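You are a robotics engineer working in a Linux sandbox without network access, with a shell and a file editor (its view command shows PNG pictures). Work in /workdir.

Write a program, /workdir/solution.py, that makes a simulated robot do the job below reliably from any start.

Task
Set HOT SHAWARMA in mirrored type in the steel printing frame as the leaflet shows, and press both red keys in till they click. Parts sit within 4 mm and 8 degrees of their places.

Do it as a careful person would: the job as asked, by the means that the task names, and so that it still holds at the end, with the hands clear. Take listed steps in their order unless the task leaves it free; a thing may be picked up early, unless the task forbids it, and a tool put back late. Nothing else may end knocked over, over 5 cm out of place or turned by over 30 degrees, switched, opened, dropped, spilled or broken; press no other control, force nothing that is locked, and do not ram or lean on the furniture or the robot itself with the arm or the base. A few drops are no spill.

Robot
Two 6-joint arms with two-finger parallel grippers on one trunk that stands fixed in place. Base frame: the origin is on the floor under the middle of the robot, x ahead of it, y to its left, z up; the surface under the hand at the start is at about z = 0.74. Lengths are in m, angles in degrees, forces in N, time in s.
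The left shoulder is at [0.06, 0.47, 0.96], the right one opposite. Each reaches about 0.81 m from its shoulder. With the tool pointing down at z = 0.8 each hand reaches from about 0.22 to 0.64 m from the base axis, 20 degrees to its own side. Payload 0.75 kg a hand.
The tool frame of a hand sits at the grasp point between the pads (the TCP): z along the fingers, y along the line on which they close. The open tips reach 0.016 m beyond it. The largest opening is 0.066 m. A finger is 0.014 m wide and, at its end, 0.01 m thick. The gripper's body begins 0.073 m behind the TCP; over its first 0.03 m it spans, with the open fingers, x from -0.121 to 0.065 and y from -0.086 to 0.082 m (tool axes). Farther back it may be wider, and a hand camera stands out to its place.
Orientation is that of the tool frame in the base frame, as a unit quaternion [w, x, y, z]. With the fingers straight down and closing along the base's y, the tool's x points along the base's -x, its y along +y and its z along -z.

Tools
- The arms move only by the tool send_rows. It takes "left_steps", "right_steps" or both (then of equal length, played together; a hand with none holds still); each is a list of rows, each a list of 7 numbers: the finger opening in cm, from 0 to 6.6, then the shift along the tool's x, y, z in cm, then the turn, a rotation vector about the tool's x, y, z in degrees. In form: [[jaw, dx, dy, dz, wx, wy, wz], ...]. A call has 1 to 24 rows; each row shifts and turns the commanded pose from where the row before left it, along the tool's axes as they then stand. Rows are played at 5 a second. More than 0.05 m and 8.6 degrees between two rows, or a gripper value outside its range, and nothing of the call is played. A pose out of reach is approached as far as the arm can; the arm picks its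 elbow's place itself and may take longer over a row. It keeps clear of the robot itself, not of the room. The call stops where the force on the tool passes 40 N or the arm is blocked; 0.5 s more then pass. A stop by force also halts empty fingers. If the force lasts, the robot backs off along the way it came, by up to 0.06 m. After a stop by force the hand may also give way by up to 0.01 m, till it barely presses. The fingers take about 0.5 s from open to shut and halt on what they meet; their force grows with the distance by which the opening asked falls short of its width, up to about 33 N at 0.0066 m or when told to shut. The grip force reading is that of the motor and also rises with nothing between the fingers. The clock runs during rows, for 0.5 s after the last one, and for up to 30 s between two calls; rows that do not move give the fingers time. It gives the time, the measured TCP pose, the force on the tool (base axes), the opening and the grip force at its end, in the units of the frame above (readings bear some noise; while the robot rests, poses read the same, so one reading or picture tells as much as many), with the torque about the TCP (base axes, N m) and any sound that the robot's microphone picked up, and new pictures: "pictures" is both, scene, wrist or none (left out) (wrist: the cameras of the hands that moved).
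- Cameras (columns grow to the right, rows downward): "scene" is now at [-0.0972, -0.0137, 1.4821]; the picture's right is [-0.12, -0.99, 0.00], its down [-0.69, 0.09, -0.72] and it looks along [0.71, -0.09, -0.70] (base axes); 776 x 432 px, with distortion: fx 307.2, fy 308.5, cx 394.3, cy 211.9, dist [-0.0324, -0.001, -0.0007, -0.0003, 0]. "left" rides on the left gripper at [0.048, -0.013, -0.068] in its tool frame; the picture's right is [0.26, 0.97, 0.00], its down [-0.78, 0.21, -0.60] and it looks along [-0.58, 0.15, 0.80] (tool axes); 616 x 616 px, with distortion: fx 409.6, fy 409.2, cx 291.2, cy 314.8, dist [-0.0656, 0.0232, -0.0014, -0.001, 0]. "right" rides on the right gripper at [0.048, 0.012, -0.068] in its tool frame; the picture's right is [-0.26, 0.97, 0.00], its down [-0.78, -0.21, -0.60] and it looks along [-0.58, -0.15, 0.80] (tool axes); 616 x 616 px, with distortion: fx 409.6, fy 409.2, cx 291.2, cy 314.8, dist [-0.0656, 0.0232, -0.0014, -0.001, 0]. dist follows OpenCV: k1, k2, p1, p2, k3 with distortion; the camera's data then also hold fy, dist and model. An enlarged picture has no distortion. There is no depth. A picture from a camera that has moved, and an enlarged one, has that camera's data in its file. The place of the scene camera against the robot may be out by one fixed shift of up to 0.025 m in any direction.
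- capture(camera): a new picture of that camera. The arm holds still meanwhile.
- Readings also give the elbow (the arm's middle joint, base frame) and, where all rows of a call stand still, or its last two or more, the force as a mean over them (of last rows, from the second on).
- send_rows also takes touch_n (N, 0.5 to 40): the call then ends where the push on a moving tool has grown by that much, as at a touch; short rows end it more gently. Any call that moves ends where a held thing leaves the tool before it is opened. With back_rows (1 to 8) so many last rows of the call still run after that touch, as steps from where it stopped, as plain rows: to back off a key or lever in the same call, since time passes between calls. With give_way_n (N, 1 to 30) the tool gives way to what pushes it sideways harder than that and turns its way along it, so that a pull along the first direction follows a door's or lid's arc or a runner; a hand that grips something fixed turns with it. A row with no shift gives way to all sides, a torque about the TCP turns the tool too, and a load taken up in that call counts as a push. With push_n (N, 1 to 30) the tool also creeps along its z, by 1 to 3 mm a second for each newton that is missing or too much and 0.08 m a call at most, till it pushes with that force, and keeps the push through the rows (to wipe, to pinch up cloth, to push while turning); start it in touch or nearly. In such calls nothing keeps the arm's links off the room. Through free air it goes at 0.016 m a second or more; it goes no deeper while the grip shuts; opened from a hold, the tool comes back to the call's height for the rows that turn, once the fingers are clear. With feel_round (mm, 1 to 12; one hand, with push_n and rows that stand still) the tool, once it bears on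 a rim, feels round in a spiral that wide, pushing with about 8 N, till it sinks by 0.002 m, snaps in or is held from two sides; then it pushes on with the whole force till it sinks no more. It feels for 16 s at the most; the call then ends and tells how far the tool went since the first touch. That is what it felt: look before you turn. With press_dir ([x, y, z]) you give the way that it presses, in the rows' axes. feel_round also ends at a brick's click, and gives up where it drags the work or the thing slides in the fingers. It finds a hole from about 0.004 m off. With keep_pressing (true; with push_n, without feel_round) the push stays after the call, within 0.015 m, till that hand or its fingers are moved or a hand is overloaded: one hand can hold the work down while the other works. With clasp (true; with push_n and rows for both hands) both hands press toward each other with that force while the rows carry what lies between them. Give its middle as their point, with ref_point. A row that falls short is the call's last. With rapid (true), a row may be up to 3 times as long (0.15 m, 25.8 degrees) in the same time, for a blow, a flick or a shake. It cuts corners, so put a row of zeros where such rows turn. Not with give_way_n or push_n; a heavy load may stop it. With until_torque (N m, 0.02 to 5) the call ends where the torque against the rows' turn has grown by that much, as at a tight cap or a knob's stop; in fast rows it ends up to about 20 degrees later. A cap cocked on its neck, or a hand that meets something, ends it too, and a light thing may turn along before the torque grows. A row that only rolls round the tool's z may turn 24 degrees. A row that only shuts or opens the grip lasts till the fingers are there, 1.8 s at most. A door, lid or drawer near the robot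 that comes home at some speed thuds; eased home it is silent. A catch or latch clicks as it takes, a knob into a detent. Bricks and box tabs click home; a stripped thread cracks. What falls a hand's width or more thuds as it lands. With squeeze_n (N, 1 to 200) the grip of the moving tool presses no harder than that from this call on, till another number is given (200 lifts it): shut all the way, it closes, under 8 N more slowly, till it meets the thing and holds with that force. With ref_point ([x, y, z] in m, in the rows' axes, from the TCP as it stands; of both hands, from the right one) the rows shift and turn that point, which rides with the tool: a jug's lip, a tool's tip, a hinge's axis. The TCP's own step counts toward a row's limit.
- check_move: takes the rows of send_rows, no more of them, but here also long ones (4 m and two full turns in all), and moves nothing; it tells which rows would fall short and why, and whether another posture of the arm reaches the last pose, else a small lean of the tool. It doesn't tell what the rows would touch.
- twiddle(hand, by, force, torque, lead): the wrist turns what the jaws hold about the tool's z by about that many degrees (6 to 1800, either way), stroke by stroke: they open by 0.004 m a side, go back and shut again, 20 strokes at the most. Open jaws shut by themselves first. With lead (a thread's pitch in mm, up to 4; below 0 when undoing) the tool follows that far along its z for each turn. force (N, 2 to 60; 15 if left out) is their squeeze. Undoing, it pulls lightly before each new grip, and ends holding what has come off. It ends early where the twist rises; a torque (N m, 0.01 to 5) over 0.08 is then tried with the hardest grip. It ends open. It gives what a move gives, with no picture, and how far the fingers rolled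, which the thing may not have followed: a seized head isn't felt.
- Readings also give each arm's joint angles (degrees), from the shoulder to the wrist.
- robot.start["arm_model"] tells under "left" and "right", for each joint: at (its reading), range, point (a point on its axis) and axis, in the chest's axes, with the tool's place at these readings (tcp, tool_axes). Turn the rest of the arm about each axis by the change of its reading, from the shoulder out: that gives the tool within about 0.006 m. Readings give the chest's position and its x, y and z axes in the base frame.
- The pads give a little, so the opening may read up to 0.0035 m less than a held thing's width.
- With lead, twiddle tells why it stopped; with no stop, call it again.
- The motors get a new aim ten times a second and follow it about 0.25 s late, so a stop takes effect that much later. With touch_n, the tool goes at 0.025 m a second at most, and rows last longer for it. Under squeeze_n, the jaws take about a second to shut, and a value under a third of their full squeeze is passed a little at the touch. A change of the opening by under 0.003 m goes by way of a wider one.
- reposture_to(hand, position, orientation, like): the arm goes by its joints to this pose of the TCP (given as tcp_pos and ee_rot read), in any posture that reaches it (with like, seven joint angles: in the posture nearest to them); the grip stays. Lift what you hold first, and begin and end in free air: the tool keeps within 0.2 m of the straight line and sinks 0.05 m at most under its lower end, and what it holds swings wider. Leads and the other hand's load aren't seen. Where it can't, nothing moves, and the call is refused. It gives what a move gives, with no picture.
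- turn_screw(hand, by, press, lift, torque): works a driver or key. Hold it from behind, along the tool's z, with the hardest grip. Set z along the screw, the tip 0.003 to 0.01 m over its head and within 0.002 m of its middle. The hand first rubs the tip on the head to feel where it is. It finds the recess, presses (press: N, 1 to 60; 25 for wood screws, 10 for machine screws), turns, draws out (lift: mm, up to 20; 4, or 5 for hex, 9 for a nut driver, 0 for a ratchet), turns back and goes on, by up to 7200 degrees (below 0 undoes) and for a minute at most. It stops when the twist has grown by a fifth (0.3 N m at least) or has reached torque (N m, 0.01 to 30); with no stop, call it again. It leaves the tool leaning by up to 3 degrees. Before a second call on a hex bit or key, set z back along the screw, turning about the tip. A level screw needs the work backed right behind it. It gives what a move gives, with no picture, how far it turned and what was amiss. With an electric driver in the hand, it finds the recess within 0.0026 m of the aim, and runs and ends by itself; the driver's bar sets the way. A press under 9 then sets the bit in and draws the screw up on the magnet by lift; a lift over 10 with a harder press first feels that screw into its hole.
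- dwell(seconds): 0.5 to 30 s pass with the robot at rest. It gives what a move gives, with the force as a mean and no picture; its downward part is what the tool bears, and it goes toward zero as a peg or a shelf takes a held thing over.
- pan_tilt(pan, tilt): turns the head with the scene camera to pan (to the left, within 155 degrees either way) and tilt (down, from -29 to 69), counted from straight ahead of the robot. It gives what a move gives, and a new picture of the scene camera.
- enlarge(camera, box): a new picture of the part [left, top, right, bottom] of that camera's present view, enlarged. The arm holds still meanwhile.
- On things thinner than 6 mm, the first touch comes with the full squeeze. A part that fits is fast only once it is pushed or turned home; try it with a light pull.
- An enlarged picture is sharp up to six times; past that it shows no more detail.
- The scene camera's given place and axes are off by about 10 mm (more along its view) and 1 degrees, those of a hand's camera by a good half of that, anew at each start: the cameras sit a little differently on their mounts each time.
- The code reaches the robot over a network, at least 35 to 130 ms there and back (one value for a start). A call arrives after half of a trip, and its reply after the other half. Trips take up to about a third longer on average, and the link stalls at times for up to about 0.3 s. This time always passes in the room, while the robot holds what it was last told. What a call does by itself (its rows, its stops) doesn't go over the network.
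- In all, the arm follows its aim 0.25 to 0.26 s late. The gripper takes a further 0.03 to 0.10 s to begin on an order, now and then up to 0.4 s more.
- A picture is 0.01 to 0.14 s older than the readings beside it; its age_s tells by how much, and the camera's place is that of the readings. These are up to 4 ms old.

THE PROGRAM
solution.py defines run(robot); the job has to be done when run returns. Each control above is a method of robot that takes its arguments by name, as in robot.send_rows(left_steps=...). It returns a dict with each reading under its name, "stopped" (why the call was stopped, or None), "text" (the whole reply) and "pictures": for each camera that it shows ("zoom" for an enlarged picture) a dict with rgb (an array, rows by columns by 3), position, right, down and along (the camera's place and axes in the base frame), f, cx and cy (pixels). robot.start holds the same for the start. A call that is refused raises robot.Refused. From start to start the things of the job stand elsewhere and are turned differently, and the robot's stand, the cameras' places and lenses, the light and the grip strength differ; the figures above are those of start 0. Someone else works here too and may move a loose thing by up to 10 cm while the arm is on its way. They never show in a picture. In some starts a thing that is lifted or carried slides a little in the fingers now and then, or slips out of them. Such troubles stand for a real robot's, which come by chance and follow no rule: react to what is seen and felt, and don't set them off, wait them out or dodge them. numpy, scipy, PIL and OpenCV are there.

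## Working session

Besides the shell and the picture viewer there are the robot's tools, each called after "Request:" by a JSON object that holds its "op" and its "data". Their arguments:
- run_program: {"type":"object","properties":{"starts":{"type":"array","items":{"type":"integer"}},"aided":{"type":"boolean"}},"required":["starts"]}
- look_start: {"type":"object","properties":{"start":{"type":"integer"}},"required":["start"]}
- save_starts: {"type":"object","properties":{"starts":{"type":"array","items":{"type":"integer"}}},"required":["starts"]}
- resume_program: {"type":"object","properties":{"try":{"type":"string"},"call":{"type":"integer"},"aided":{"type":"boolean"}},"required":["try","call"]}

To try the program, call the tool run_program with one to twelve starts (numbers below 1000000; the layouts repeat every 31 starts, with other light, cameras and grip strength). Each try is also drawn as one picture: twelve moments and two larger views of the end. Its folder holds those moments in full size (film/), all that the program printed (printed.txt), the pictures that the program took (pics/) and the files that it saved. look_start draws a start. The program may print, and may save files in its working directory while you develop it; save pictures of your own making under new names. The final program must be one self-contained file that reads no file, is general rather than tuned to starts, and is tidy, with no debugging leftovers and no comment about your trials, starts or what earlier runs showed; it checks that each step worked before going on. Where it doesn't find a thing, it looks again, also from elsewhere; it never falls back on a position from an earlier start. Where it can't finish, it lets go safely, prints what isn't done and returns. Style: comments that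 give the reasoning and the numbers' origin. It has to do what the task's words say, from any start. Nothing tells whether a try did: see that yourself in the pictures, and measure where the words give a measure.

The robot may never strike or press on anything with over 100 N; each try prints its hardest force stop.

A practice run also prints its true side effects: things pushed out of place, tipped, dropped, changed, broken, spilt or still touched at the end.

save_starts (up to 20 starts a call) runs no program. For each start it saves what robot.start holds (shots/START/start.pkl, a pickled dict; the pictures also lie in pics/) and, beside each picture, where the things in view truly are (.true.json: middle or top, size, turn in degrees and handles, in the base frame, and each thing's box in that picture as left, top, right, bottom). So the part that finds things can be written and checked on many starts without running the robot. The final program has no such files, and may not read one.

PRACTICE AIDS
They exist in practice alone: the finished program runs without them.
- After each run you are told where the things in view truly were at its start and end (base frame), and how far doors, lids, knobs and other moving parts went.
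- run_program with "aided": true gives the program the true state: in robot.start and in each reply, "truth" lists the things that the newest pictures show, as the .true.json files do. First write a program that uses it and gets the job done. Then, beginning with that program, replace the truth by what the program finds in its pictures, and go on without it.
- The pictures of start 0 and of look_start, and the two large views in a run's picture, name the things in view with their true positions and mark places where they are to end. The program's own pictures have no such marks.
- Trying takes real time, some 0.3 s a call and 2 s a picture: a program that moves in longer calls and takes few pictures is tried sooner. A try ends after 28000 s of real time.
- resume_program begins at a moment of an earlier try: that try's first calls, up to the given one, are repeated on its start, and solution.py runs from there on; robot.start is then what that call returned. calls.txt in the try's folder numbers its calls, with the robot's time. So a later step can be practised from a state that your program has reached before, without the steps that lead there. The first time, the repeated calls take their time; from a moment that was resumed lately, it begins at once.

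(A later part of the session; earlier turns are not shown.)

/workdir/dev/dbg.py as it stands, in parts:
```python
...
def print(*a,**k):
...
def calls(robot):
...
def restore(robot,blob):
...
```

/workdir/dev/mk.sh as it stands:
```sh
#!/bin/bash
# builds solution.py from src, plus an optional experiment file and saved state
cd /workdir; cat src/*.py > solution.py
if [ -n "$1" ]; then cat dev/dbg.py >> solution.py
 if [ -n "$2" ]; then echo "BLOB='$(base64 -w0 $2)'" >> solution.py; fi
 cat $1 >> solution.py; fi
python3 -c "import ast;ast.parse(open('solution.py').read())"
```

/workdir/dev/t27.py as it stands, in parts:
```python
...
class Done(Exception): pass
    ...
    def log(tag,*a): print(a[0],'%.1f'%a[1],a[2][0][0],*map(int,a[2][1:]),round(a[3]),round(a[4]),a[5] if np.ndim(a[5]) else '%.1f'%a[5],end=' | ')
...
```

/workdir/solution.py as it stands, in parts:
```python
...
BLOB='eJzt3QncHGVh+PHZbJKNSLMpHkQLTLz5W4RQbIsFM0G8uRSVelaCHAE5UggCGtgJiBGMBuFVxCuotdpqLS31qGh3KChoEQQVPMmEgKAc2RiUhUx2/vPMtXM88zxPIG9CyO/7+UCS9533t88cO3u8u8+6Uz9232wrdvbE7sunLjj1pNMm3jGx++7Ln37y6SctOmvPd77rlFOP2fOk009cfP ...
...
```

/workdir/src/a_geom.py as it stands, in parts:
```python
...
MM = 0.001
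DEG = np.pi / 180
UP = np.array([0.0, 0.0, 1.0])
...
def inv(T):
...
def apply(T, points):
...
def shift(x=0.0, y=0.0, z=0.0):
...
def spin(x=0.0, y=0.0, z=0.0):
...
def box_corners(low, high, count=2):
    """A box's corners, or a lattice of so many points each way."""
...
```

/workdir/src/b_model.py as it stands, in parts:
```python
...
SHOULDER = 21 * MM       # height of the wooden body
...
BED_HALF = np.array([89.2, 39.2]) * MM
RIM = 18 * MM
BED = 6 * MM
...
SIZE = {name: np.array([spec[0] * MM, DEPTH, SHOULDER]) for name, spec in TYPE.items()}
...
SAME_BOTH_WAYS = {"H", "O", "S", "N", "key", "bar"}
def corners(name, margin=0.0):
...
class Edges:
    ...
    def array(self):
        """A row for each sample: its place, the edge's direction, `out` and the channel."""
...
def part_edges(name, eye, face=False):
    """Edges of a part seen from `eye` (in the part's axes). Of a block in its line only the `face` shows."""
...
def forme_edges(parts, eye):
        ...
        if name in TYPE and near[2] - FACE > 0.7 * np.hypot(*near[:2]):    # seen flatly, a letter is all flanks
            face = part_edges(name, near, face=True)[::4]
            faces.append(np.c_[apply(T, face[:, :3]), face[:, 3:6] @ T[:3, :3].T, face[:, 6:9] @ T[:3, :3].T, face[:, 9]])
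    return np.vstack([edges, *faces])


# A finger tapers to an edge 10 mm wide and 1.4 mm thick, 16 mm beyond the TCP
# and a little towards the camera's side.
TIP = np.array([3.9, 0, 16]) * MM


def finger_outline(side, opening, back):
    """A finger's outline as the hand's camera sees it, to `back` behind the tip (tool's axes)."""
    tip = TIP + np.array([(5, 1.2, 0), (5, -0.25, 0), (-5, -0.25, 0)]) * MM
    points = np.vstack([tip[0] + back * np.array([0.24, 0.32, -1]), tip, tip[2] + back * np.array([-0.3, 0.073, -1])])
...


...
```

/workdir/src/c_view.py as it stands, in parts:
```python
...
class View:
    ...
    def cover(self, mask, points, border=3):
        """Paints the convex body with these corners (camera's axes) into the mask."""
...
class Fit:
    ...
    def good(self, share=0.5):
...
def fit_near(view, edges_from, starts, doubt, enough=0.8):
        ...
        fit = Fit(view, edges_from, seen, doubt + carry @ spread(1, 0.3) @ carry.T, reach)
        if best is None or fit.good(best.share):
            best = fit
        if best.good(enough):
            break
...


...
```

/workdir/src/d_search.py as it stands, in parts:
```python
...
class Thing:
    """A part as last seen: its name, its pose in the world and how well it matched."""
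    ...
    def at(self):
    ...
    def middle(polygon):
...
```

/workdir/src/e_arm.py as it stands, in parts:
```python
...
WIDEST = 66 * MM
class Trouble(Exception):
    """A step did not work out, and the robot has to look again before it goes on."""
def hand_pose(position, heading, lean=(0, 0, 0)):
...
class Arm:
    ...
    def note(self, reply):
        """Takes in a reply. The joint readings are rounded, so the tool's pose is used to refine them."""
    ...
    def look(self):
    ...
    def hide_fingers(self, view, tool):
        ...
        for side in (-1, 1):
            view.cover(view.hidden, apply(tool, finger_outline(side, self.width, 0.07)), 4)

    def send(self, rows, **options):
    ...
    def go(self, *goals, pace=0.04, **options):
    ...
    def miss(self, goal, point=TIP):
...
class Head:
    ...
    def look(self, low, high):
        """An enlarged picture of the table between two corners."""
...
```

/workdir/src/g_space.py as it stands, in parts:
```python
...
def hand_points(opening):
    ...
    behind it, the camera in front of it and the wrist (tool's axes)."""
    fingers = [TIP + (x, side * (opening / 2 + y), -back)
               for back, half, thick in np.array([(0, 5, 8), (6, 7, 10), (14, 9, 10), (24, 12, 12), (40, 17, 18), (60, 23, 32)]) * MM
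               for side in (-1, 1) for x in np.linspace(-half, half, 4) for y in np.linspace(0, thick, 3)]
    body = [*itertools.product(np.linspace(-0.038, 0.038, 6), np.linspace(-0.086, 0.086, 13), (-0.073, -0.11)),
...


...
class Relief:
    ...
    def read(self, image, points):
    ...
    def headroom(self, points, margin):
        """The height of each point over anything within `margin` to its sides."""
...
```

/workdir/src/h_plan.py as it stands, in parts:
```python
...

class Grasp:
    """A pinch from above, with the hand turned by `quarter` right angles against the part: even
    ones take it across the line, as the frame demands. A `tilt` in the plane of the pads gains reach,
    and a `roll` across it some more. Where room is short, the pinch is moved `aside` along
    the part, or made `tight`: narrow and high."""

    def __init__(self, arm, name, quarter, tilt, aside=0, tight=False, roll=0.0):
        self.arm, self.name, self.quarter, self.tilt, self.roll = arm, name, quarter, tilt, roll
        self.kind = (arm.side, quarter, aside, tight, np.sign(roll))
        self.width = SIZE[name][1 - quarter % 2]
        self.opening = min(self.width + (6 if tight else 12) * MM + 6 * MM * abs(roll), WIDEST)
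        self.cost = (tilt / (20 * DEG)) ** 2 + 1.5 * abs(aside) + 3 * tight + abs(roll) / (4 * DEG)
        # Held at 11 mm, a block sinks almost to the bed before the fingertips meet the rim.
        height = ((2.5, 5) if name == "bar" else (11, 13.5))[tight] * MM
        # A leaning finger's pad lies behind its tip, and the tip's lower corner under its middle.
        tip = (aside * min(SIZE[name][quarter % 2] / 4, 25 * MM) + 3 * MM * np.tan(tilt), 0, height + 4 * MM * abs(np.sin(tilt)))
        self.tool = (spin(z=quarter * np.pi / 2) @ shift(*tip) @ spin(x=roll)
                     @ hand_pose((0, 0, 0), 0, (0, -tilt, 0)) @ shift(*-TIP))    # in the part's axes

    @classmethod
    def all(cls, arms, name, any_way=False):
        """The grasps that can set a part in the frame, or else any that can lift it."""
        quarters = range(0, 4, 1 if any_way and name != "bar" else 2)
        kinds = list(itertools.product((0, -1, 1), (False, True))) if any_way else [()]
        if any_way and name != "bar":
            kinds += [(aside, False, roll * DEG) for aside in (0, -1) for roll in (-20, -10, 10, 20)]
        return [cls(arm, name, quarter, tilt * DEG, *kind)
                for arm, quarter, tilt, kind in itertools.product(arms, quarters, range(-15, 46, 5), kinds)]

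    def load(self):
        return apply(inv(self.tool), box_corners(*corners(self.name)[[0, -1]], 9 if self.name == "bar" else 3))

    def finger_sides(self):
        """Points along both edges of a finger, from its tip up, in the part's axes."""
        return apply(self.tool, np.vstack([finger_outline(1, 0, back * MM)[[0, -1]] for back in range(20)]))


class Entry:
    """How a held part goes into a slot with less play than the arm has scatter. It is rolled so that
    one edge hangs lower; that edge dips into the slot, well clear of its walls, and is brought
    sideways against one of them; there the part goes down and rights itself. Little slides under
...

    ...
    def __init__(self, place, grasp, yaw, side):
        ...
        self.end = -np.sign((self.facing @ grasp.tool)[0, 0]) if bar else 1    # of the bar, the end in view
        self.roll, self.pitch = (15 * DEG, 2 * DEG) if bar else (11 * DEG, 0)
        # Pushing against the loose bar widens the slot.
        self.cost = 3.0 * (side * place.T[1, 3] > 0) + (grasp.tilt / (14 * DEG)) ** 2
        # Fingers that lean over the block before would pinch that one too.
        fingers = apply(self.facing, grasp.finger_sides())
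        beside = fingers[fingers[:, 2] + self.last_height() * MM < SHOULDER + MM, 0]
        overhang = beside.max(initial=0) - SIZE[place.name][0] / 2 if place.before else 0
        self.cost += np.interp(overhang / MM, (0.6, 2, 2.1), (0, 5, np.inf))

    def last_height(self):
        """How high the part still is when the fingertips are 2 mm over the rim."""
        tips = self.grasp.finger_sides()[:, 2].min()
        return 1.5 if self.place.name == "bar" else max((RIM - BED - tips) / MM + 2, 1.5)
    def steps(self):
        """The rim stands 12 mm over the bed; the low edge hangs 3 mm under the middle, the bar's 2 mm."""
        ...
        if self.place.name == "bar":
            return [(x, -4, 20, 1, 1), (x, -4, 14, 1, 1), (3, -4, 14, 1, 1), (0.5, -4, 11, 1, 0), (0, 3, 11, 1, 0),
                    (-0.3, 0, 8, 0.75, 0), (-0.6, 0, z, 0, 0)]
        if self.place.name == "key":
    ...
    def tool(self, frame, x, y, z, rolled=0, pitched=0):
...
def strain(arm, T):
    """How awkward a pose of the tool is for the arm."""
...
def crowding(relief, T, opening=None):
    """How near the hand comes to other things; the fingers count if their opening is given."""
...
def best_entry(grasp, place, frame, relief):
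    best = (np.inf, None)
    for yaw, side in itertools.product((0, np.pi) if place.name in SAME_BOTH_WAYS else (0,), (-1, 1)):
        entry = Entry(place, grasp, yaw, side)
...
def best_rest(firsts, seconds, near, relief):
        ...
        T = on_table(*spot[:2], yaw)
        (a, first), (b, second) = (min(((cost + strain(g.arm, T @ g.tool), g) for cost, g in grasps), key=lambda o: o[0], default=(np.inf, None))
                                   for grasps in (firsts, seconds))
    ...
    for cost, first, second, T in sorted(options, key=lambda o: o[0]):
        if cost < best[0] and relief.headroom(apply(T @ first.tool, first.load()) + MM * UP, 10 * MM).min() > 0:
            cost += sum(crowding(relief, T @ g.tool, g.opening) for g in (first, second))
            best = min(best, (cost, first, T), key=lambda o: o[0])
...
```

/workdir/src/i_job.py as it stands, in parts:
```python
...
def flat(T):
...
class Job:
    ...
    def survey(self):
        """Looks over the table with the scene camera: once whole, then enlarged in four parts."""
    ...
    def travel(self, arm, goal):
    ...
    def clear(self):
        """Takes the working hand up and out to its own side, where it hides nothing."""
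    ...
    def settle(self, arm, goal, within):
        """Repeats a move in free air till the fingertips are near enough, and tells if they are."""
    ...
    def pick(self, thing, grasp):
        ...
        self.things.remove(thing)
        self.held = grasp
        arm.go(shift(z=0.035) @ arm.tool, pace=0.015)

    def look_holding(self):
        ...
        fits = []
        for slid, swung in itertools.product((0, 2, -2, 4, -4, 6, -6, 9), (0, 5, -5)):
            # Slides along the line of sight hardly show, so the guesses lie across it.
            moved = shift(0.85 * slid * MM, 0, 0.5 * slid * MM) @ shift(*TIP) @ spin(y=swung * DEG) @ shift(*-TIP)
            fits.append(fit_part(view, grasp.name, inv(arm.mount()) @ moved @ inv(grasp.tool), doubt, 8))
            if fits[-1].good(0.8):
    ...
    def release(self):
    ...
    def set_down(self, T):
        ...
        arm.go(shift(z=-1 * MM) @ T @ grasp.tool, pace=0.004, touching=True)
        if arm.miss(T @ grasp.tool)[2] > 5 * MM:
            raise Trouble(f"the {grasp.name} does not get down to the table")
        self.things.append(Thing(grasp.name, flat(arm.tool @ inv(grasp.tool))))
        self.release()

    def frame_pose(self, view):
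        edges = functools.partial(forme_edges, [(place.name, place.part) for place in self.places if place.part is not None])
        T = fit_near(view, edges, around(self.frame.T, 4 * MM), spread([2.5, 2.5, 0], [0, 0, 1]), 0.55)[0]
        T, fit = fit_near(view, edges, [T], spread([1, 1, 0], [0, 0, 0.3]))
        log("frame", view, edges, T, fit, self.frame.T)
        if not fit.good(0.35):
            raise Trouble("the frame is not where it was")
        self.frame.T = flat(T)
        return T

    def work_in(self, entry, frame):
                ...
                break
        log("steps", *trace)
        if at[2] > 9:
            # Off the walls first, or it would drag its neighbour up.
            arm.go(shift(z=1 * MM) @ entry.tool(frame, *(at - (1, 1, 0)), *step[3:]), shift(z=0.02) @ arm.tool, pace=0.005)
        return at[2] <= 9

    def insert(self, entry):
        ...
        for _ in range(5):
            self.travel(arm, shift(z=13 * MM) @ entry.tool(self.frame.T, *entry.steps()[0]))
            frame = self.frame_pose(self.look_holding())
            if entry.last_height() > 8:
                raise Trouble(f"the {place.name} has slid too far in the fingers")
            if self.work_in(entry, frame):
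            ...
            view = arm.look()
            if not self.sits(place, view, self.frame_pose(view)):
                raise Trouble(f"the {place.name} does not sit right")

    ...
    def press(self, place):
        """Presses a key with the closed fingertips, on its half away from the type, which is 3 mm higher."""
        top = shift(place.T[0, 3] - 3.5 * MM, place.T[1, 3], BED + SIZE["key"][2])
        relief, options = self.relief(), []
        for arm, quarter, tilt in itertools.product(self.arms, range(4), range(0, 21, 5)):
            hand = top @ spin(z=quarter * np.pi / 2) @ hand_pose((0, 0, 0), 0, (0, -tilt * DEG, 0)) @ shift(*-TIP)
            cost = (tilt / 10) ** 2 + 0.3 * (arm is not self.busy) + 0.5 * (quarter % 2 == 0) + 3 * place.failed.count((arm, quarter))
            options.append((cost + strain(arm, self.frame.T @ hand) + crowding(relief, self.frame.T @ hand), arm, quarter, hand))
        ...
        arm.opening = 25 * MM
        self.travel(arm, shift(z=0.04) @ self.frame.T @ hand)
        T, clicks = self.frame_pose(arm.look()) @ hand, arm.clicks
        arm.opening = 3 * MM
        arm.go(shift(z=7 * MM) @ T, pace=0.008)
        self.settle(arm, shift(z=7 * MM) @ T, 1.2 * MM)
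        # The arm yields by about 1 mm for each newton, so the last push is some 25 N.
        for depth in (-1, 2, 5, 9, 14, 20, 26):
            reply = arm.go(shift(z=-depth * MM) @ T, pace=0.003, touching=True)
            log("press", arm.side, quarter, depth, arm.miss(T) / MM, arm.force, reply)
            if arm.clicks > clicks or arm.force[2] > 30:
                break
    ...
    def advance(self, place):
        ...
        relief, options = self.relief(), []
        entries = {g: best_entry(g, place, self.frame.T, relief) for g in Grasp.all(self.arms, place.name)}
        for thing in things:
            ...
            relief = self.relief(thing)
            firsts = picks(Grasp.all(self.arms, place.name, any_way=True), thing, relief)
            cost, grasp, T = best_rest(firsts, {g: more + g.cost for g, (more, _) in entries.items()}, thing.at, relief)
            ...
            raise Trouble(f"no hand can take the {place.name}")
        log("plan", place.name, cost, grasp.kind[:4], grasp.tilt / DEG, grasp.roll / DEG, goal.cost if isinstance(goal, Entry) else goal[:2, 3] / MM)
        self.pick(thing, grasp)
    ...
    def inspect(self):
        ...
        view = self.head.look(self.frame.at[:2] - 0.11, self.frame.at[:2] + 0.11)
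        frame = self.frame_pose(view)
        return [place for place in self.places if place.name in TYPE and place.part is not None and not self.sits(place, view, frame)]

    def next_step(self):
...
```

View /tmp/a.png

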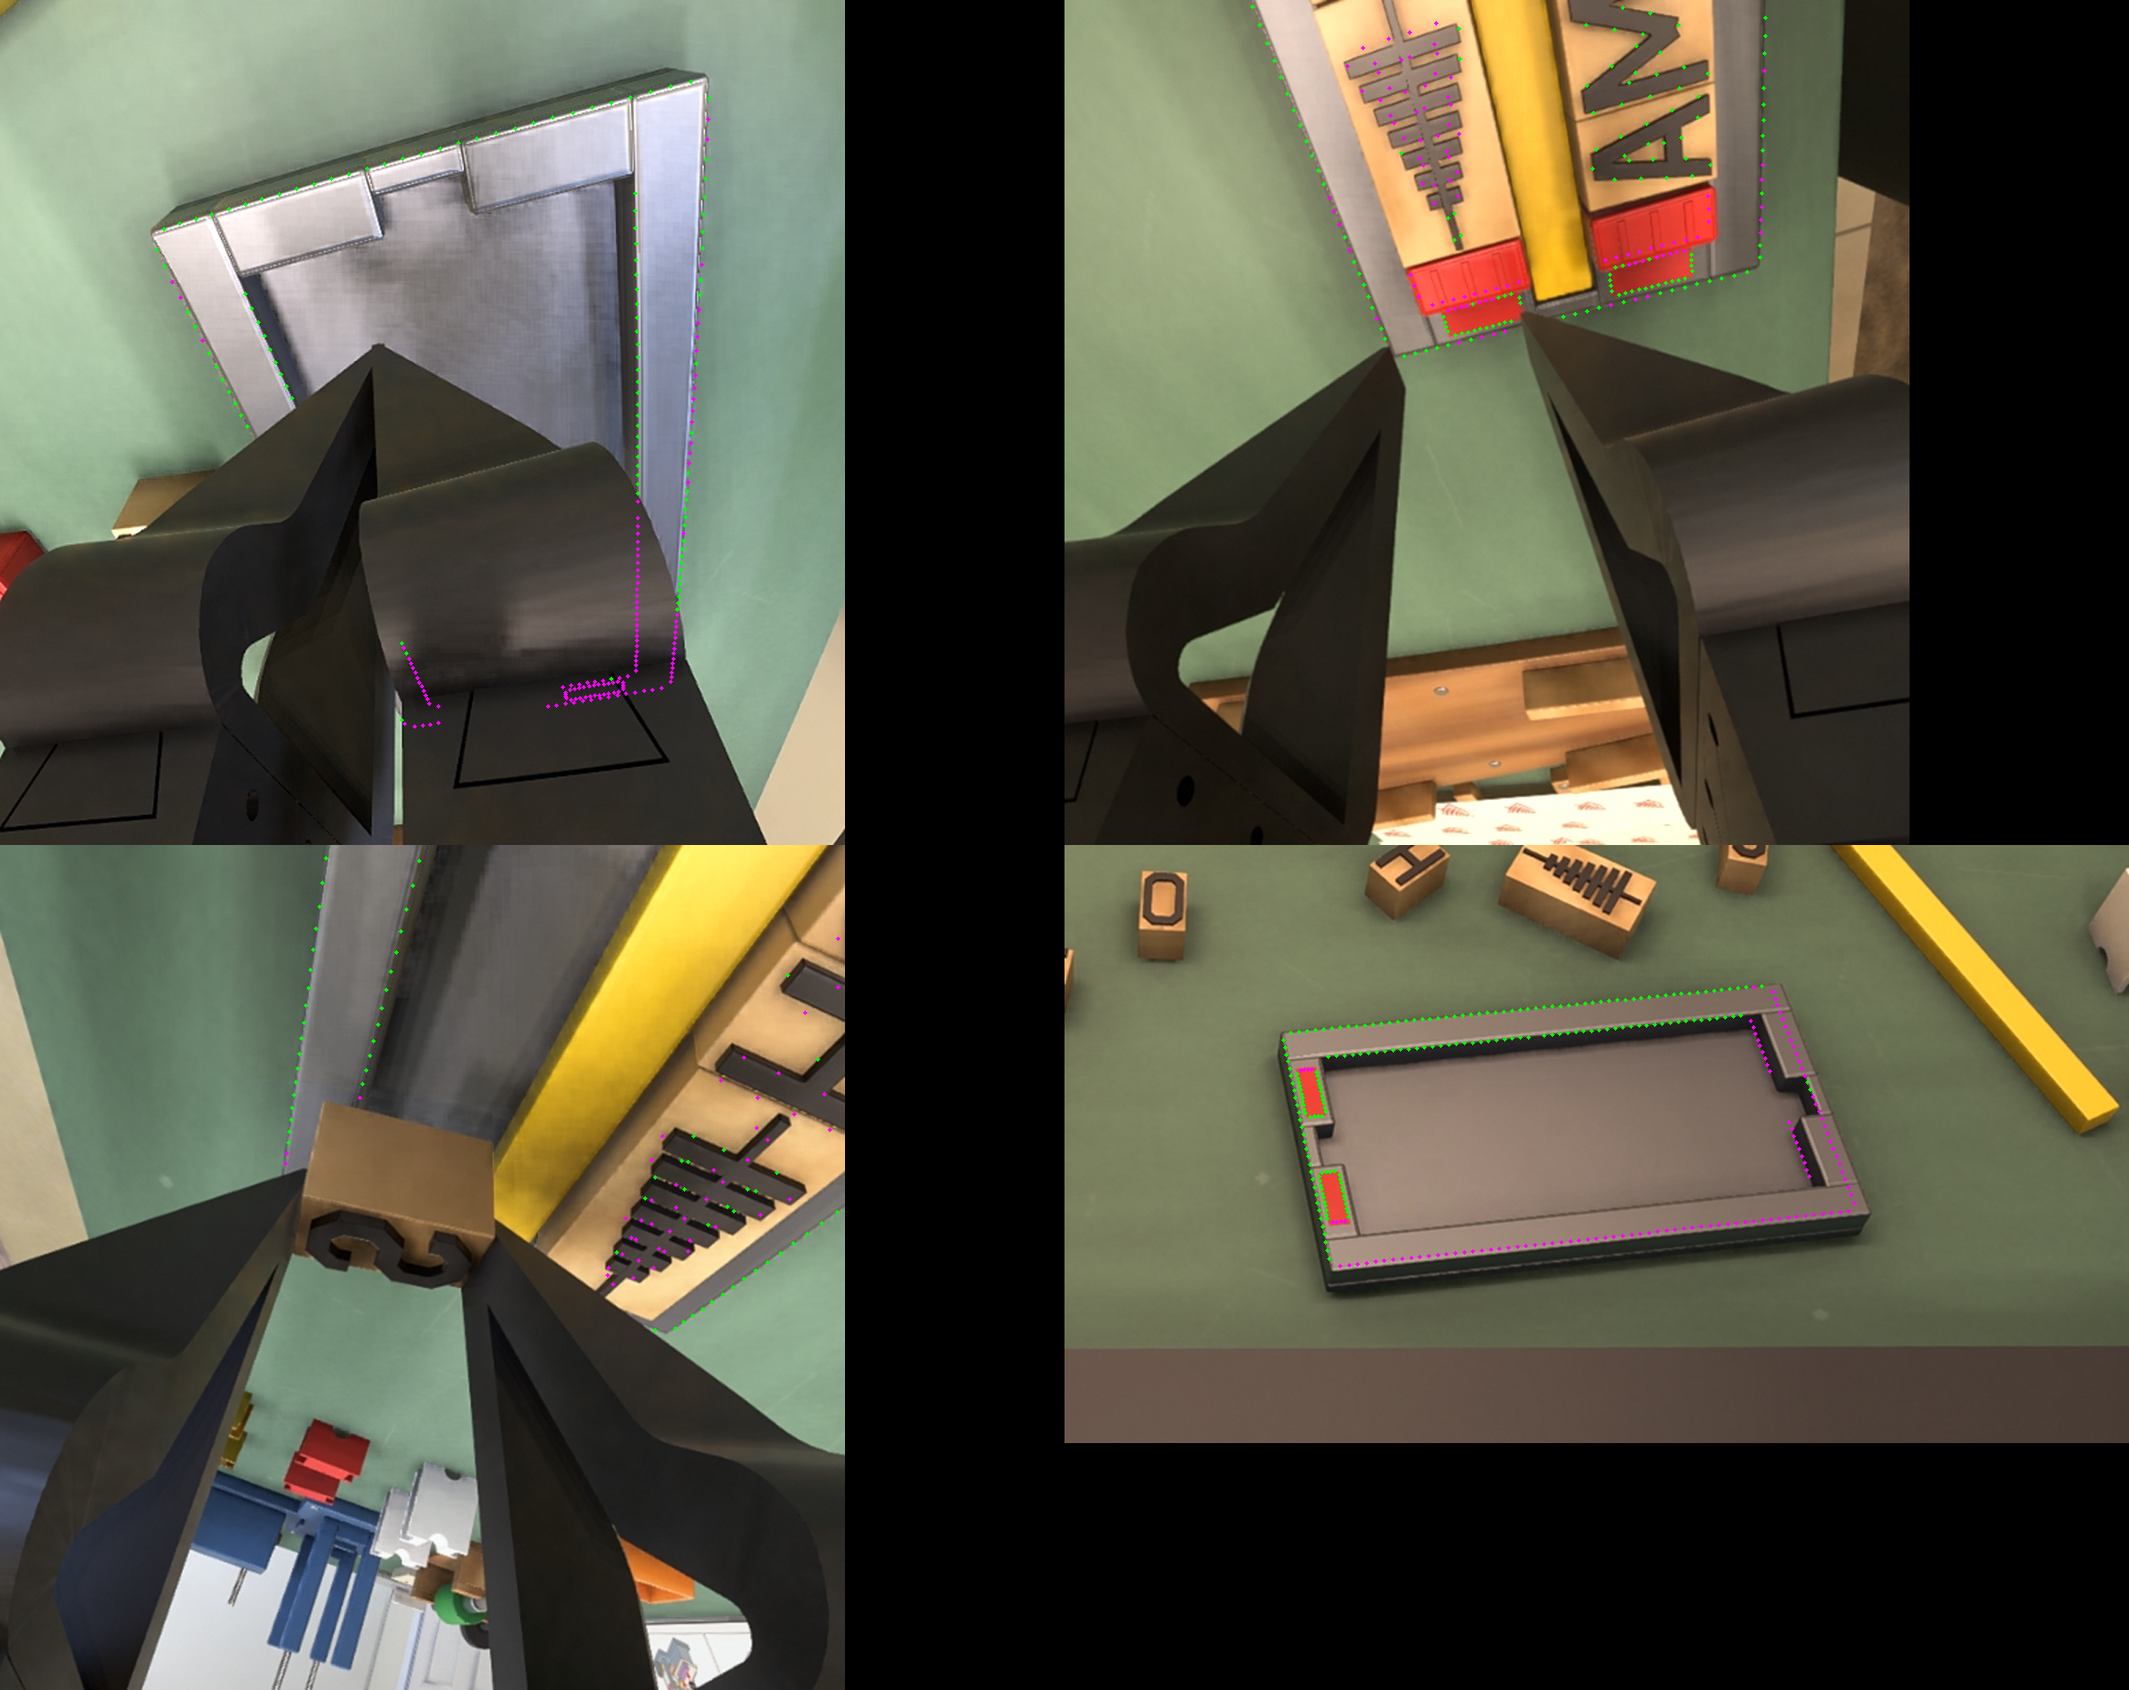

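```bash
cd /workdir && python3 - <<'E'
p='src/e_arm.py';s=open(p).read()
s=s.replace('''            view.cover(view.hidden, apply(tool, finger_outline(side, self.width, 0.07)), 4)
''','''            knuckle = (box_corners((0, 2, -62), (24, 20, -39)) * MM + (0, self.width / 2, 0)) * (1, side, 1)
            view.cover(view.hidden, apply(tool, finger_outline(side, self.width, 0.07)), 4)
            view.cover(view.hidden, apply(tool, knuckle), 4)
''')
open(p,'w').write(s)
p='src/c_view.py';s=open(p).read()
s=s.replace('''        if best is None or fit.good(best.share):
            best = fit
''','''        if best is None or fit.good(best.share + 0.1):    # a pose further off has to match clearly better
            best = fit
''')
open(p,'w').write(s)
p='src/b_model.py';s=open(p).read()
s=s.replace('''            face = part_edges(name, near, face=True)[::4]
''','''            face = part_edges(name, near, face=True)[::4]
            face = face[np.abs(face[:, 3]) > 0.5] if name == "spit" else face    # one slice looks like the next
''')
open(p,'w').write(s)
E
cat > dev/x9.py <<'E'
def run(robot):
    robot=calls(robot);job=restore(robot,BLOB)
    for a in job.arms: a.note(robot.dwell(seconds=0.5))
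    job.survey()
    F=job.frame.T
    for arm,x in zip(job.arms,(.05,-.05)):
      for qs in ((0,2),(1,3)):
        q=min(qs,key=lambda q:strain(arm,F@shift(x,z=.02)@spin(z=q*np.pi/2)@hand_pose((0,0,0),0)))
        base=spin(z=q*np.pi/2)@hand_pose((0,0,0),0)@shift(*-TIP)
        for d,off in (((0,1),(x,0)),((0,-1),(x,0))):
            d=np.array(d);wall=d*BED_HALF+off
            for depth in (2,5,9):
                arm.opening=0
                start=shift(*(wall-d*.018),RIM-depth*MM)@base
                job.travel(arm,job.frame.T@shift(z=.02)@start)
                if depth==2:
                    try: F=job.frame_pose(arm.look())
                    except Trouble: F=job.frame.T
                arm.go(F@start,pace=.006);job.settle(arm,F@start,.7*MM)
                arm.go(F@shift(*d*.019,0)@start,pace=.003,touching=True)
                v=arm.look()
                try: F2=job.frame_pose(v)
                except Trouble: F2=F
                tip=apply(inv(F2)@arm.tool,TIP)
                dt=(inv(F2)@arm.tool)[:3,:3].T@np.r_[d,0]
                print('PROBE',arm.side,'dir(tool)',dt.round(2),'depth %.1f'%((RIM-tip[2])/MM),'reach %.1f'%((wall-tip[:2])@d/MM),arm.force,'w %.1f'%(arm.width/MM),'strain %.1f'%strain(arm,F@start))
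                arm.go(F@start,F@shift(z=.02)@start,pace=.008)
    job.clear()
E
dev/mk.sh dev/x9.py runs/018_start1/cal.st
```

```text
(no output)
```

Request:
{"op": "resume_program", "data": {"try": "018_start1", "call": 55, "aided": true}}

```text
start 1: the program ran to its end; ended at 458 s after 183 calls; force stops 0; side effects: none; picture: runs/020_start1/film.png
truly, at the start (base frame, m): steel printing frame middle [0.324, -0.026, 0.749], turned -89.0 degrees; yellow spacing bar middle [0.352, -0.187, 0.746], turned 15.0 degrees; spit picture block middle [0.483, 0.144, 0.752], turned 68.0 degrees; letter h block middle [0.562, -0.23, 0.752], turned 47.0 degrees; letter o block middle [0.592, -0.01, 0.752], turned -59.0 degrees; letter t block middle [0.495, -0.166, 0.752], turned -5.0 degrees; spit picture block middle [0.283, 0.162, 0.752], turned -156.0 degrees; letter s block middle [0.424, 0.112, 0.752], turned -2.0 degrees; letter h block middle [0.538, 0.008, 0.752], turned -47.0 degrees; letter a block middle [0.566, 0.131, 0.752], turned -140.0 degrees; letter w block middle [0.414, -0.042, 0.752], turned 176.0 degrees; letter a block middle [0.57, -0.138, 0.752], turned -145.0 degrees; letter r block middle [0.632, 0.175, 0.752], turned -175.0 degrees; letter m block middle [0.475, 0.022, 0.752], turned -89.0 degrees; letter a block middle [0.373, 0.175, 0.752], turned 71.0 degrees; red locking key middle [0.416, 0.043, 0.75], turned -31.0 degrees
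truly, at the end (base frame, m): steel printing frame middle [0.324, -0.026, 0.749], turned -89.0 degrees; yellow spacing bar middle [0.352, -0.187, 0.746], turned 15.0 degrees; spit picture block middle [0.483, 0.144, 0.752], turned 68.0 degrees; letter h block middle [0.562, -0.23, 0.752], turned 47.0 degrees; letter o block middle [0.592, -0.01, 0.752], turned -59.0 degrees; letter t block middle [0.495, -0.166, 0.752], turned -5.0 degrees; spit picture block middle [0.283, 0.162, 0.752], turned -156.0 degrees; letter s block middle [0.424, 0.112, 0.752], turned -2.0 degrees; letter h block middle [0.538, 0.008, 0.752], turned -47.0 degrees; letter a block middle [0.566, 0.131, 0.752], turned -140.0 degrees; letter w block middle [0.414, -0.042, 0.752], turned 176.0 degrees; letter a block middle [0.57, -0.138, 0.752], turned -145.0 degrees; letter r block middle [0.632, 0.175, 0.752], turned -175.0 degrees; letter m block middle [0.475, 0.022, 0.752], turned -89.0 degrees; letter a block middle [0.373, 0.175, 0.752], turned 71.0 degrees; red locking key middle [0.416, 0.043, 0.75], turned -31.0 degrees
```

```bash
cd /workdir; cat runs/020_start1/log.txt
```

```text
frame #1 f 0.67/308 [-1.2 -2.4 -2.1 -0.2  0.1 -0.3]
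survey [334.6 -23.9 740. ] AAAEHHMNORSTWbkkss
frame #2 f 0.57/175 [-1.4 -0.7 -0.6  0.1 -0.1 -0. ]
frame #3 f 0.67/185 [ 0.1  0.  -0.3  0.2 -0.1 -0. ]
PROBE right dir(tool) [ 0. -1. -0.] depth 3.2 reach 8.8 [-8.2 -6.7  4. ] w 0.0 strain 0.0
frame #4 f 0.67/180 [-0.   0.2 -0.5  0.2 -0.1  0. ]
PROBE right dir(tool) [-0. -1. -0.] depth 7.1 reach 9.2 [-8.1 -6.5  3.9] w 0.0 strain 0.0
frame #5 f 0.70/175 [-0.1  0.1 -0.3  0.2 -0.  -0. ]
PROBE right dir(tool) [ 0. -1. -0.] depth 10.5 reach 9.0 [-8.3 -6.2  3.4] w 0.0 strain 0.0
frame #6 f 0.93/90 [ 0.   0.2 -0.9 -0.2 -0.1  0.1]
frame #7 f 0.86/66 [ 0.3 -0.2 -0.4 -0.2 -0.2 -0. ]
PROBE right dir(tool) [ 0.  1. -0.] depth 2.0 reach 9.3 [ 6.4  5.6 -4.4] w 0.0 strain 0.0
frame #8 f 0.93/61 [-0.1 -0.4 -0.4 -0.  -0.1  0. ]
PROBE right dir(tool) [ 0.  1. -0.] depth 5.1 reach 9.5 [ 7.6  6.7 -5.4] w 0.0 strain 0.0
frame #9 f 0.91/56 [-0.1  0.1 -0.3 -0.1 -0.1  0.1]
PROBE right dir(tool) [ 0.  1. -0.] depth 9.8 reach 9.4 [ 7.3  6.  -3.7] w 0.0 strain 0.0
frame #10 f 0.91/93 [ 1.8  1.  -1.5 -0.   0.  -0.1]
frame #11 f 0.93/69 [-0.2  0.  -1.7 -0.1  0.   0. ]
PROBE right dir(tool) [-1. -0. -0.] depth 4.5 reach 12.0 [-8.6 -4.8  1.6] w 0.0 strain 0.0
frame #12 f 0.91/65 [-0.4 -0.1 -1.3 -0.2  0.  -0.1]
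PROBE right dir(tool) [-1. -0. -0.] depth 7.8 reach 12.1 [-8.9 -5.5  3.2] w 0.0 strain 0.0
frame #13 f 0.84/64 [ 0.3  0.1 -1.8 -0.1 -0.   0.1]
PROBE right dir(tool) [-1. -0. -0.] depth 9.7 reach 12.2 [-10.4  -8.7   7.5] w 0.0 strain 0.0
frame #14 f 0.90/103 [-0.5  0.3 -1.1 -0.1  0.  -0.1]
frame #15 f 0.93/87 [ 0.  -0.  -1.3 -0.1 -0.  -0.1]
PROBE right dir(tool) [ 1. -0. -0.] depth 1.1 reach 2.5 [ 2.6  2.4 -1.6] w 0.0 strain 0.0
frame #16 f 0.87/86 [ 0.1 -0.3 -1.1 -0.1  0.   0. ]
PROBE right dir(tool) [ 1. -0. -0.] depth 5.0 reach 2.8 [ 2.6  3.8 -1.8] w 0.0 strain 0.0
frame #17 f 0.83/84 [-0.1  0.1 -1.2 -0.1  0.  -0. ]
PROBE right dir(tool) [ 1.  0. -0.] depth 8.6 reach 3.0 [ 2.1  3.4 -1.6] w 0.0 strain 0.0
frame #18 f 0.74/150 [ 0.6 -1.  -0.4  0.1  0.   0.1]
frame #19 f 0.74/81 [ 0.3  0.1  0.  -0.   0.1  0.1]
PROBE left dir(tool) [ 0.  1. -0.] depth 3.3 reach 9.6 [-8.2  7.9  4.2] w 0.1 strain 0.0
frame #20 f 0.68/72 [-0.3 -0.2 -0.3 -0.  -0.1 -0.2]
PROBE left dir(tool) [ 0.  1. -0.] depth 4.8 reach 9.6 [-7.1  7.4  3.6] w 0.1 strain 0.0
frame #21 f 0.71/72 [ 0.4 -0.2 -0.4 -0.  -0.2 -0. ]
PROBE left dir(tool) [ 0.  1. -0.] depth 9.4 reach 9.5 [-8.9  8.8  4.2] w 0.1 strain 0.0
frame #22 f 0.91/155 [-0.5  0.7 -0.9 -0.1 -0.1 -0. ]
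frame #23 f 0.91/116 [ 0.1 -0.4 -0.7 -0.1  0.1  0.1]
PROBE left dir(tool) [ 0. -1. -0.] depth 3.4 reach 8.6 [ 5.1 -5.8 -2.8] w 0.1 strain 0.0
frame #24 f 0.93/112 [ 0.1  0.  -0.4 -0.1  0.1  0. ]
PROBE left dir(tool) [ 0. -1. -0.] depth 5.6 reach 8.9 [ 5.8 -5.5 -2.9] w 0.1 strain 0.0
frame #25 f 0.91/99 [ 0.1 -0.4 -0.6 -0.2  0.1 -0.2]
PROBE left dir(tool) [ 0. -1. -0.] depth 9.3 reach 9.1 [ 5.1 -5.9 -3.2] w 0.1 strain 0.0
frame #26 f 0.88/144 [-0.5 -0.2 -0.6 -0.1  0.   0.2]
frame #27 f 0.79/107 [-0.5  0.7 -0.9 -0.1 -0.2 -0.1]
PROBE left dir(tool) [-1.  0. -0.] depth 3.3 reach 12.2 [-7.1  5.3  1.1] w 0.1 strain 0.0
frame #28 f 0.82/97 [ 0.1 -0.3 -0.6 -0.1 -0.3 -0.1]
PROBE left dir(tool) [-1.  0. -0.] depth 7.6 reach 11.7 [-8.9  4.7  1. ] w 0.1 strain 0.0
frame #29 f 0.80/92 [-0.1  0.2 -0.7 -0.1 -0.2  0. ]
PROBE left dir(tool) [-1.  0. -0.] depth 9.9 reach 12.2 [-6.8  6.1  3. ] w 0.1 strain 0.0
frame #30 f 0.85/110 [-0.1  0.4 -0.9 -0.1 -0.1  0.1]
frame #31 f 0.89/74 [ 0.6 -0.4  0.2  0.1  0.   0. ]
PROBE left dir(tool) [ 1. -0.  0.] depth 3.4 reach 3.0 [ 0.6 -3.1 -2.1] w 0.1 strain 0.0
frame #32 f 0.82/68 [0.2 0.1 0.1 0.1 0.1 0.1]
PROBE left dir(tool) [ 1.  0. -0.] depth 6.4 reach 3.1 [ 3.6 -3.9 -2.5] w 0.1 strain 0.0
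frame #33 f 0.83/64 [ 0.2 -0.2  0.4  0.1  0.2 -0. ]
PROBE left dir(tool) [1. 0. 0.] depth 11.5 reach 3.2 [ 3.1 -4.  -2.3] w 0.1 strain 0.0
```

```bash
cd /workdir && cp -r src /tmp/src_018 && python3 - <<'E'
def sub(p,*pairs):
    s=open(p).read()
    for a,b in pairs:
        assert s.count(a)==1,(p,a,s.count(a))
        s=s.replace(a,b)
    open(p,'w').write(s)
sub('src/b_model.py',('''# A finger tapers to an edge 10 mm wide and 1.4 mm thick, 16 mm beyond the TCP
# and a little towards the camera's side.
TIP = np.array([3.9, 0, 16]) * MM
''','''# Felt against a wall, a finger ends in a square block, 14 mm wide and 9.5 mm thick,
# 16 mm beyond the TCP. To the camera it tapers, to an edge 4.4 mm nearer the camera's side.
TIP = np.array([-0.5, 0, 16]) * MM
PAD_HALF, PAD_THICK = 7.2 * MM, 9.5 * MM
'''),('''    tip = TIP + np.array([(5, 1.2, 0), (5, -0.25, 0), (-5, -0.25, 0)]) * MM''','''    tip = TIP + np.array([(9.4, 1.2, 0), (9.4, -0.25, 0), (-0.6, -0.25, 0)]) * MM'''))
sub('src/g_space.py',('''    fingers = [TIP + (x, side * (opening / 2 + y), -back)
               for back, half, thick in np.array([(0, 5, 8), (6, 7, 10), (14, 9, 10), (24, 12, 12), (40, 17, 18), (60, 23, 32)]) * MM
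''','''    sections = [(back * MM, PAD_HALF, PAD_THICK) for back in (0, 7, 14)] + list(np.array([(24, 12, 12), (40, 19, 18), (60, 25, 32)]) * MM)
    fingers = [TIP + (x, side * (opening / 2 + y), -back) for back, half, thick in sections
'''))
s=open('src/h_plan.py').read()
a=s.index('class Grasp:');b=s.index('class Entry:')
s=s[:a]+'''class Grasp:
    """A pinch from above, with the hand turned by `quarter` right angles against the part: even
    ones take it across the line, as the frame demands. A `tilt` in the plane of the pads gains reach,
    and a `roll` across it some more. The pinch may be moved `aside` along the part, and where
    room is short it is made `tight`: narrow and high."""
    TILTS = np.arange(-15, 46, 5) * DEG

    def __init__(self, arm, name, quarter, tilt, aside=0.0, tight=False, roll=0.0):
        self.arm, self.name, self.quarter, self.tilt, self.roll = arm, name, quarter, tilt, roll
        self.kind = (arm.side, quarter, np.sign(aside), tight, np.sign(roll))
        length, self.width, top = SIZE[name][[quarter % 2, 1 - quarter % 2, 2]]
        self.opening = min(self.width + (6 if tight else 12) * MM + 6 * MM * abs(roll), WIDEST)
        self.cost = (tilt / (20 * DEG)) ** 2 + 15 * (aside / length) ** 2 + 3 * tight + abs(roll) / (4 * DEG)
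        # Held by its top 10 mm, a block sinks almost to the bed before the fingertips meet the rim.
        # A leaning pad's lower corner keeps that height, and the middle of what it covers keeps its place.
        height = top - (7.5 if tight else 9 if name == "key" else 10) * MM + PAD_HALF * abs(np.sin(tilt))
        tip = spin(z=quarter * np.pi / 2) @ shift(aside + (top - height) / 2 * np.tan(tilt), 0, height)
        self.tool, self.squared = (tip @ spin(x=r) @ hand_pose((0, 0, 0), 0, (0, -tilt, 0)) @ shift(*-TIP)
                                   for r in (roll, 0))    # in the part's axes; a light part turns square with the pads

    @classmethod
    def for_frame(cls, arms, name):
        """The grasps that can set a part in its line, with the pads 2.5 mm clear of the block before it."""
        grasps = []
        for arm, quarter, tilt in itertools.product(arms, (0, 2), cls.TILTS):
            plain = cls(arm, name, quarter, tilt)
            asides = {(quarter - 1) * np.cos(yaw) * np.clip(plain.overhang(spin(z=yaw)) + 2.5 * MM, 0, SIZE[name][0] / 2 - 1.5 * MM)
                      for yaw in facings(name)}
            grasps += [cls(arm, name, quarter, tilt, aside) for aside in sorted(asides)]
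        return grasps

    @classmethod
    def any_way(cls, arms, name):
        """All grasps that can lift a part."""
        kinds = list(itertools.product((0, -1, 1), (False, True), (0,)))
        if name != "bar":
            kinds += itertools.product((0, -1), (False,), (-20, -10, 10, 20))
        return [cls(arm, name, quarter, tilt, aside * min(SIZE[name][quarter % 2] / 4, 25 * MM), tight, roll * DEG)
                for arm, quarter, tilt, (aside, tight, roll) in itertools.product(arms, range(0, 4, 1 + (name == "bar")), cls.TILTS, kinds)]

    def load(self):
        return apply(inv(self.tool), box_corners(*corners(self.name)[[0, -1]], 9 if self.name == "bar" else 3))

    def pad_sides(self):
        """Points along both edges of a pad, from its tip up, in the part's axes."""
        return apply(self.tool, TIP + [(x, 0, -back * MM) for x in (-PAD_HALF, PAD_HALF) for back in range(20)])

    def overhang(self, facing):
        """How far the pads stand out over the part's leading side, as far up as a neighbour would reach."""
        pads = apply(facing, self.pad_sides())
        return pads[pads[:, 2] < SHOULDER - 1 * MM, 0].max(initial=-1) - SIZE[self.name][0] / 2


def facings(name):
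    return (0, np.pi) if name in SAME_BOTH_WAYS else (0,)


'''+s[b:]
open('src/h_plan.py','w').write(s)
sub('src/h_plan.py',('''        self.roll, self.pitch = (15 * DEG, 2 * DEG) if bar''','''        self.roll, self.pitch = (15 * DEG, 3 * DEG) if bar'''),
('''        # Fingers that lean over the block before would pinch that one too.
        fingers = apply(self.facing, grasp.finger_sides())
        beside = fingers[fingers[:, 2] + self.last_height() * MM < SHOULDER + MM, 0]
        overhang = beside.max(initial=0) - SIZE[place.name][0] / 2 if place.before else 0
        self.cost += np.interp(overhang / MM, (0.6, 2, 2.1), (0, 5, np.inf))
''','''        self.cost += np.interp(self.overhang() / MM, (-2.4, -1, -0.9), (0, 5, np.inf))

    def overhang(self):
        """Pads that stand out over the block before would land on it, or pinch it too."""
        return self.grasp.overhang(self.facing) if self.place.before else -1.0
'''),
('self.grasp.finger_sides()[:, 2].min()','self.grasp.pad_sides()[:, 2].min()'),
('''            return [(x, -4, 20, 1, 1), (x, -4, 14, 1, 1), (3, -4, 14, 1, 1), (0.5, -4, 11, 1, 0), (0, 3, 11, 1, 0),
''','''            return [(-3.3, -4, 20, 1, 1), (-3.3, -4, 14, 1, 1), (3, -4, 14, 1, 1), (0.5, -4, 10, 1, 0), (0, 3, 10, 1, 0),
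'''),
('''itertools.product((0, np.pi) if place.name in SAME_BOTH_WAYS else (0,), (-1, 1))''','''itertools.product(facings(place.name), (-1, 1))'''),
('''        (a, first), (b, second) = (min(((cost + strain(g.arm, T @ g.tool), g)''','''        (a, first), (b, second) = (min(((cost + strain(g.arm, T @ g.squared), g)'''),
('''relief.headroom(apply(T @ first.tool, first.load()) + MM * UP, 10 * MM).min() > 0:
            cost += sum(crowding(relief, T @ g.tool, g.opening)''','''relief.headroom(apply(T @ first.tool, first.load()) + MM * UP, 10 * MM).min() > 0:
            cost += sum(crowding(relief, T @ g.squared, g.opening)'''))
sub('src/i_job.py',
('''        self.held = grasp
        arm.go(shift(z=0.035)''','''        self.held, grasp.tool = grasp, grasp.squared
        arm.go(shift(z=0.035)'''),
('''        for slid, swung in itertools.product((0, 2, -2, 4, -4, 6, -6, 9), (0, 5, -5)):
            # Slides along the line of sight hardly show, so the guesses lie across it.
            moved = shift(0.85 * slid * MM, 0, 0.5 * slid * MM) @ shift(*TIP) @ spin(y=swung * DEG) @ shift(*-TIP)
''','''        rolls = (0, grasp.roll / 2, -grasp.roll / 2) if grasp.roll else (0,)
        for slid, swung, rolled in itertools.product((0, 2, -2, 4, -4, 6, -6, 9), (0, 5, -5), rolls):
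            # Slides along the line of sight hardly show, so the guesses lie across it.
            moved = shift(0.85 * slid * MM, 0, 0.5 * slid * MM) @ shift(*TIP) @ spin(rolled, swung * DEG) @ shift(*-TIP)
'''),
('''        if arm.miss(T @ grasp.tool)[2] > 5 * MM:
            raise Trouble(f"the {grasp.name} does not get down to the table")
        self.things.append(Thing(grasp.name, flat(arm.tool @ inv(grasp.tool))))
        self.release()
''','''        high = arm.miss(T @ grasp.tool)[2]
        if high > 10 * MM:
            raise Trouble(f"the {grasp.name} does not get down to the table")
        self.things.append(Thing(grasp.name, flat(arm.tool @ inv(grasp.tool))))
        self.release()
        if high > 4 * MM:
            raise Trouble(f"the {grasp.name} did not come down flat")
'''),
('''    def frame_pose(self, view):
''','''    def frame_pose(self, view):
        """The frame as this picture shows it, or None if it shows too little of it."""
'''),
('''        if not fit.good(0.35):
            raise Trouble("the frame is not where it was")
        self.frame.T = flat(T)
        return T
''','''        if fit.good(0.4):
            self.frame.T = flat(T)
            return T

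    def hover(self, arm, hand):
        """Brings the tool to a pose in the frame's axes, and gives the frame as seen from there,
        or, where the load hides it, from a little higher and nearer its middle."""
        for away in (0, 0.5):
            self.travel(arm, self.frame.T @ shift(-away * hand[0, 3], -away * hand[1, 3], away * 0.03) @ hand)
            frame = self.frame_pose(self.look_holding() if self.held else arm.look())
            if frame is not None:
                if away:
                    self.travel(arm, frame @ hand)
                return frame
        raise Trouble("the frame is not where it was")
'''),
('''        log("steps", *trace)
        if at[2] > 9:
''','''        log("steps", *trace)
        # With one end on the rim, the bar's middle is still 6 mm up.
        seated = at[2] <= (4.5 if entry.place.name == "bar" else 9)
        if not seated:
'''),
('        return at[2] <= 9\n','        return seated\n'),
('''            self.travel(arm, shift(z=13 * MM) @ entry.tool(self.frame.T, *entry.steps()[0]))
            frame = self.frame_pose(self.look_holding())
            if entry.last_height() > 8:
''','''            frame = self.hover(arm, shift(z=13 * MM) @ entry.tool(np.eye(4), *entry.steps()[0]))
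            if entry.last_height() > 8 or entry.overhang() > 0.5 * MM:
'''),
('''            if not self.sits(place, view, self.frame_pose(view)):
''','''            seen = self.frame_pose(view)
            if not self.sits(place, view, frame if seen is None else seen):
'''),
('''        """Presses a key with the closed fingertips, on its half away from the type, which is 3 mm higher."""
        top = shift(place.T[0, 3] - 3.5 * MM, place.T[1, 3], BED + SIZE["key"][2])
''','''        """Presses a key with the closed fingertips, which keep 4.5 mm off the type, as that is 3 mm higher."""
'''),
('''            hand = top @ spin(z=quarter''','''            top = place.T @ shift(2.5 * MM - (PAD_HALF, PAD_THICK)[quarter % 2], 0, SIZE["key"][2] + PAD_HALF * np.sin(tilt * DEG) / 2)
            hand = top @ spin(z=quarter'''),
('0.5 * (quarter % 2 == 0)','0.5 * (quarter % 2)'),
('''        self.travel(arm, shift(z=0.04) @ self.frame.T @ hand)
        T, clicks = self.frame_pose(arm.look()) @ hand, arm.clicks
        arm.opening = 3 * MM
''','''        T, clicks = self.hover(arm, shift(z=0.04) @ hand) @ hand, arm.clicks
        arm.opening = 0
'''),
('''        # The arm yields by about 1 mm for each newton, so the last push is some 25 N.
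        for depth in (-1, 2, 5, 9, 14, 20, 26):''','''        # The arm yields by about 1 mm for each newton, and a key clicks at 3 to 10 N.
        for depth in (-1, 2, 5, 9, 14):'''),
('arm.force[2] > 30','arm.force[2] > 20'),
('Grasp.all(self.arms, place.name)}','Grasp.for_frame(self.arms, place.name)}'),
('Grasp.all(self.arms, place.name, any_way=True)','Grasp.any_way(self.arms, place.name)'),
('''        frame = self.frame_pose(view)
        return [place''','''        frame = self.frame_pose(view)
        frame = self.frame.T if frame is None else frame
        return [place'''),
('grasp.kind[:4]','str(grasp.kind[:2]), float(grasp.kind[2]), grasp.kind[3]'),
('''        log("steps", *trace)''','''        log("steps", *trace, entry.overhang() / MM)'''))
E
cat dev/t27.py
```

```text
from rl import *
import time
class Done(Exception): pass
for s in (0,5,12):
    views,things,arms=load011(s)
    job=Job.__new__(Job);job.arms=[arms['right'],arms['left']];job.places=leaflet();job.space=Space();job.busy=None
    for v in views: job.space.carve(v,things)
    job.space.note_leaflets(views[0])
    job.frame=things[0];job.things=[t for t in things[1:] if t.at[0]<.68]
    def pick(t,g): job.things.remove(t);job.held=g
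    def insert(e): e.place.part=e.place.T
    def set_down(T): job.things.append(Thing(job.held.name,T))
    job.pick,job.insert,job.set_down=pick,insert,set_down
    def log(tag,*a): print(a[0],'%.1f'%a[1],a[2][0][0],*map(int,a[2][1:]),round(a[3]),round(a[4]),a[5] if np.ndim(a[5]) else '%.1f'%a[5],end=' | ')
    Job.advance.__globals__["log"]=log;t0=time.time()
    for place in job.places:
        for _ in range(3):
            if place.part is None:
                try: job.advance(place)
                except Trouble as t: print(t);break
    print(time.time()-t0)
```

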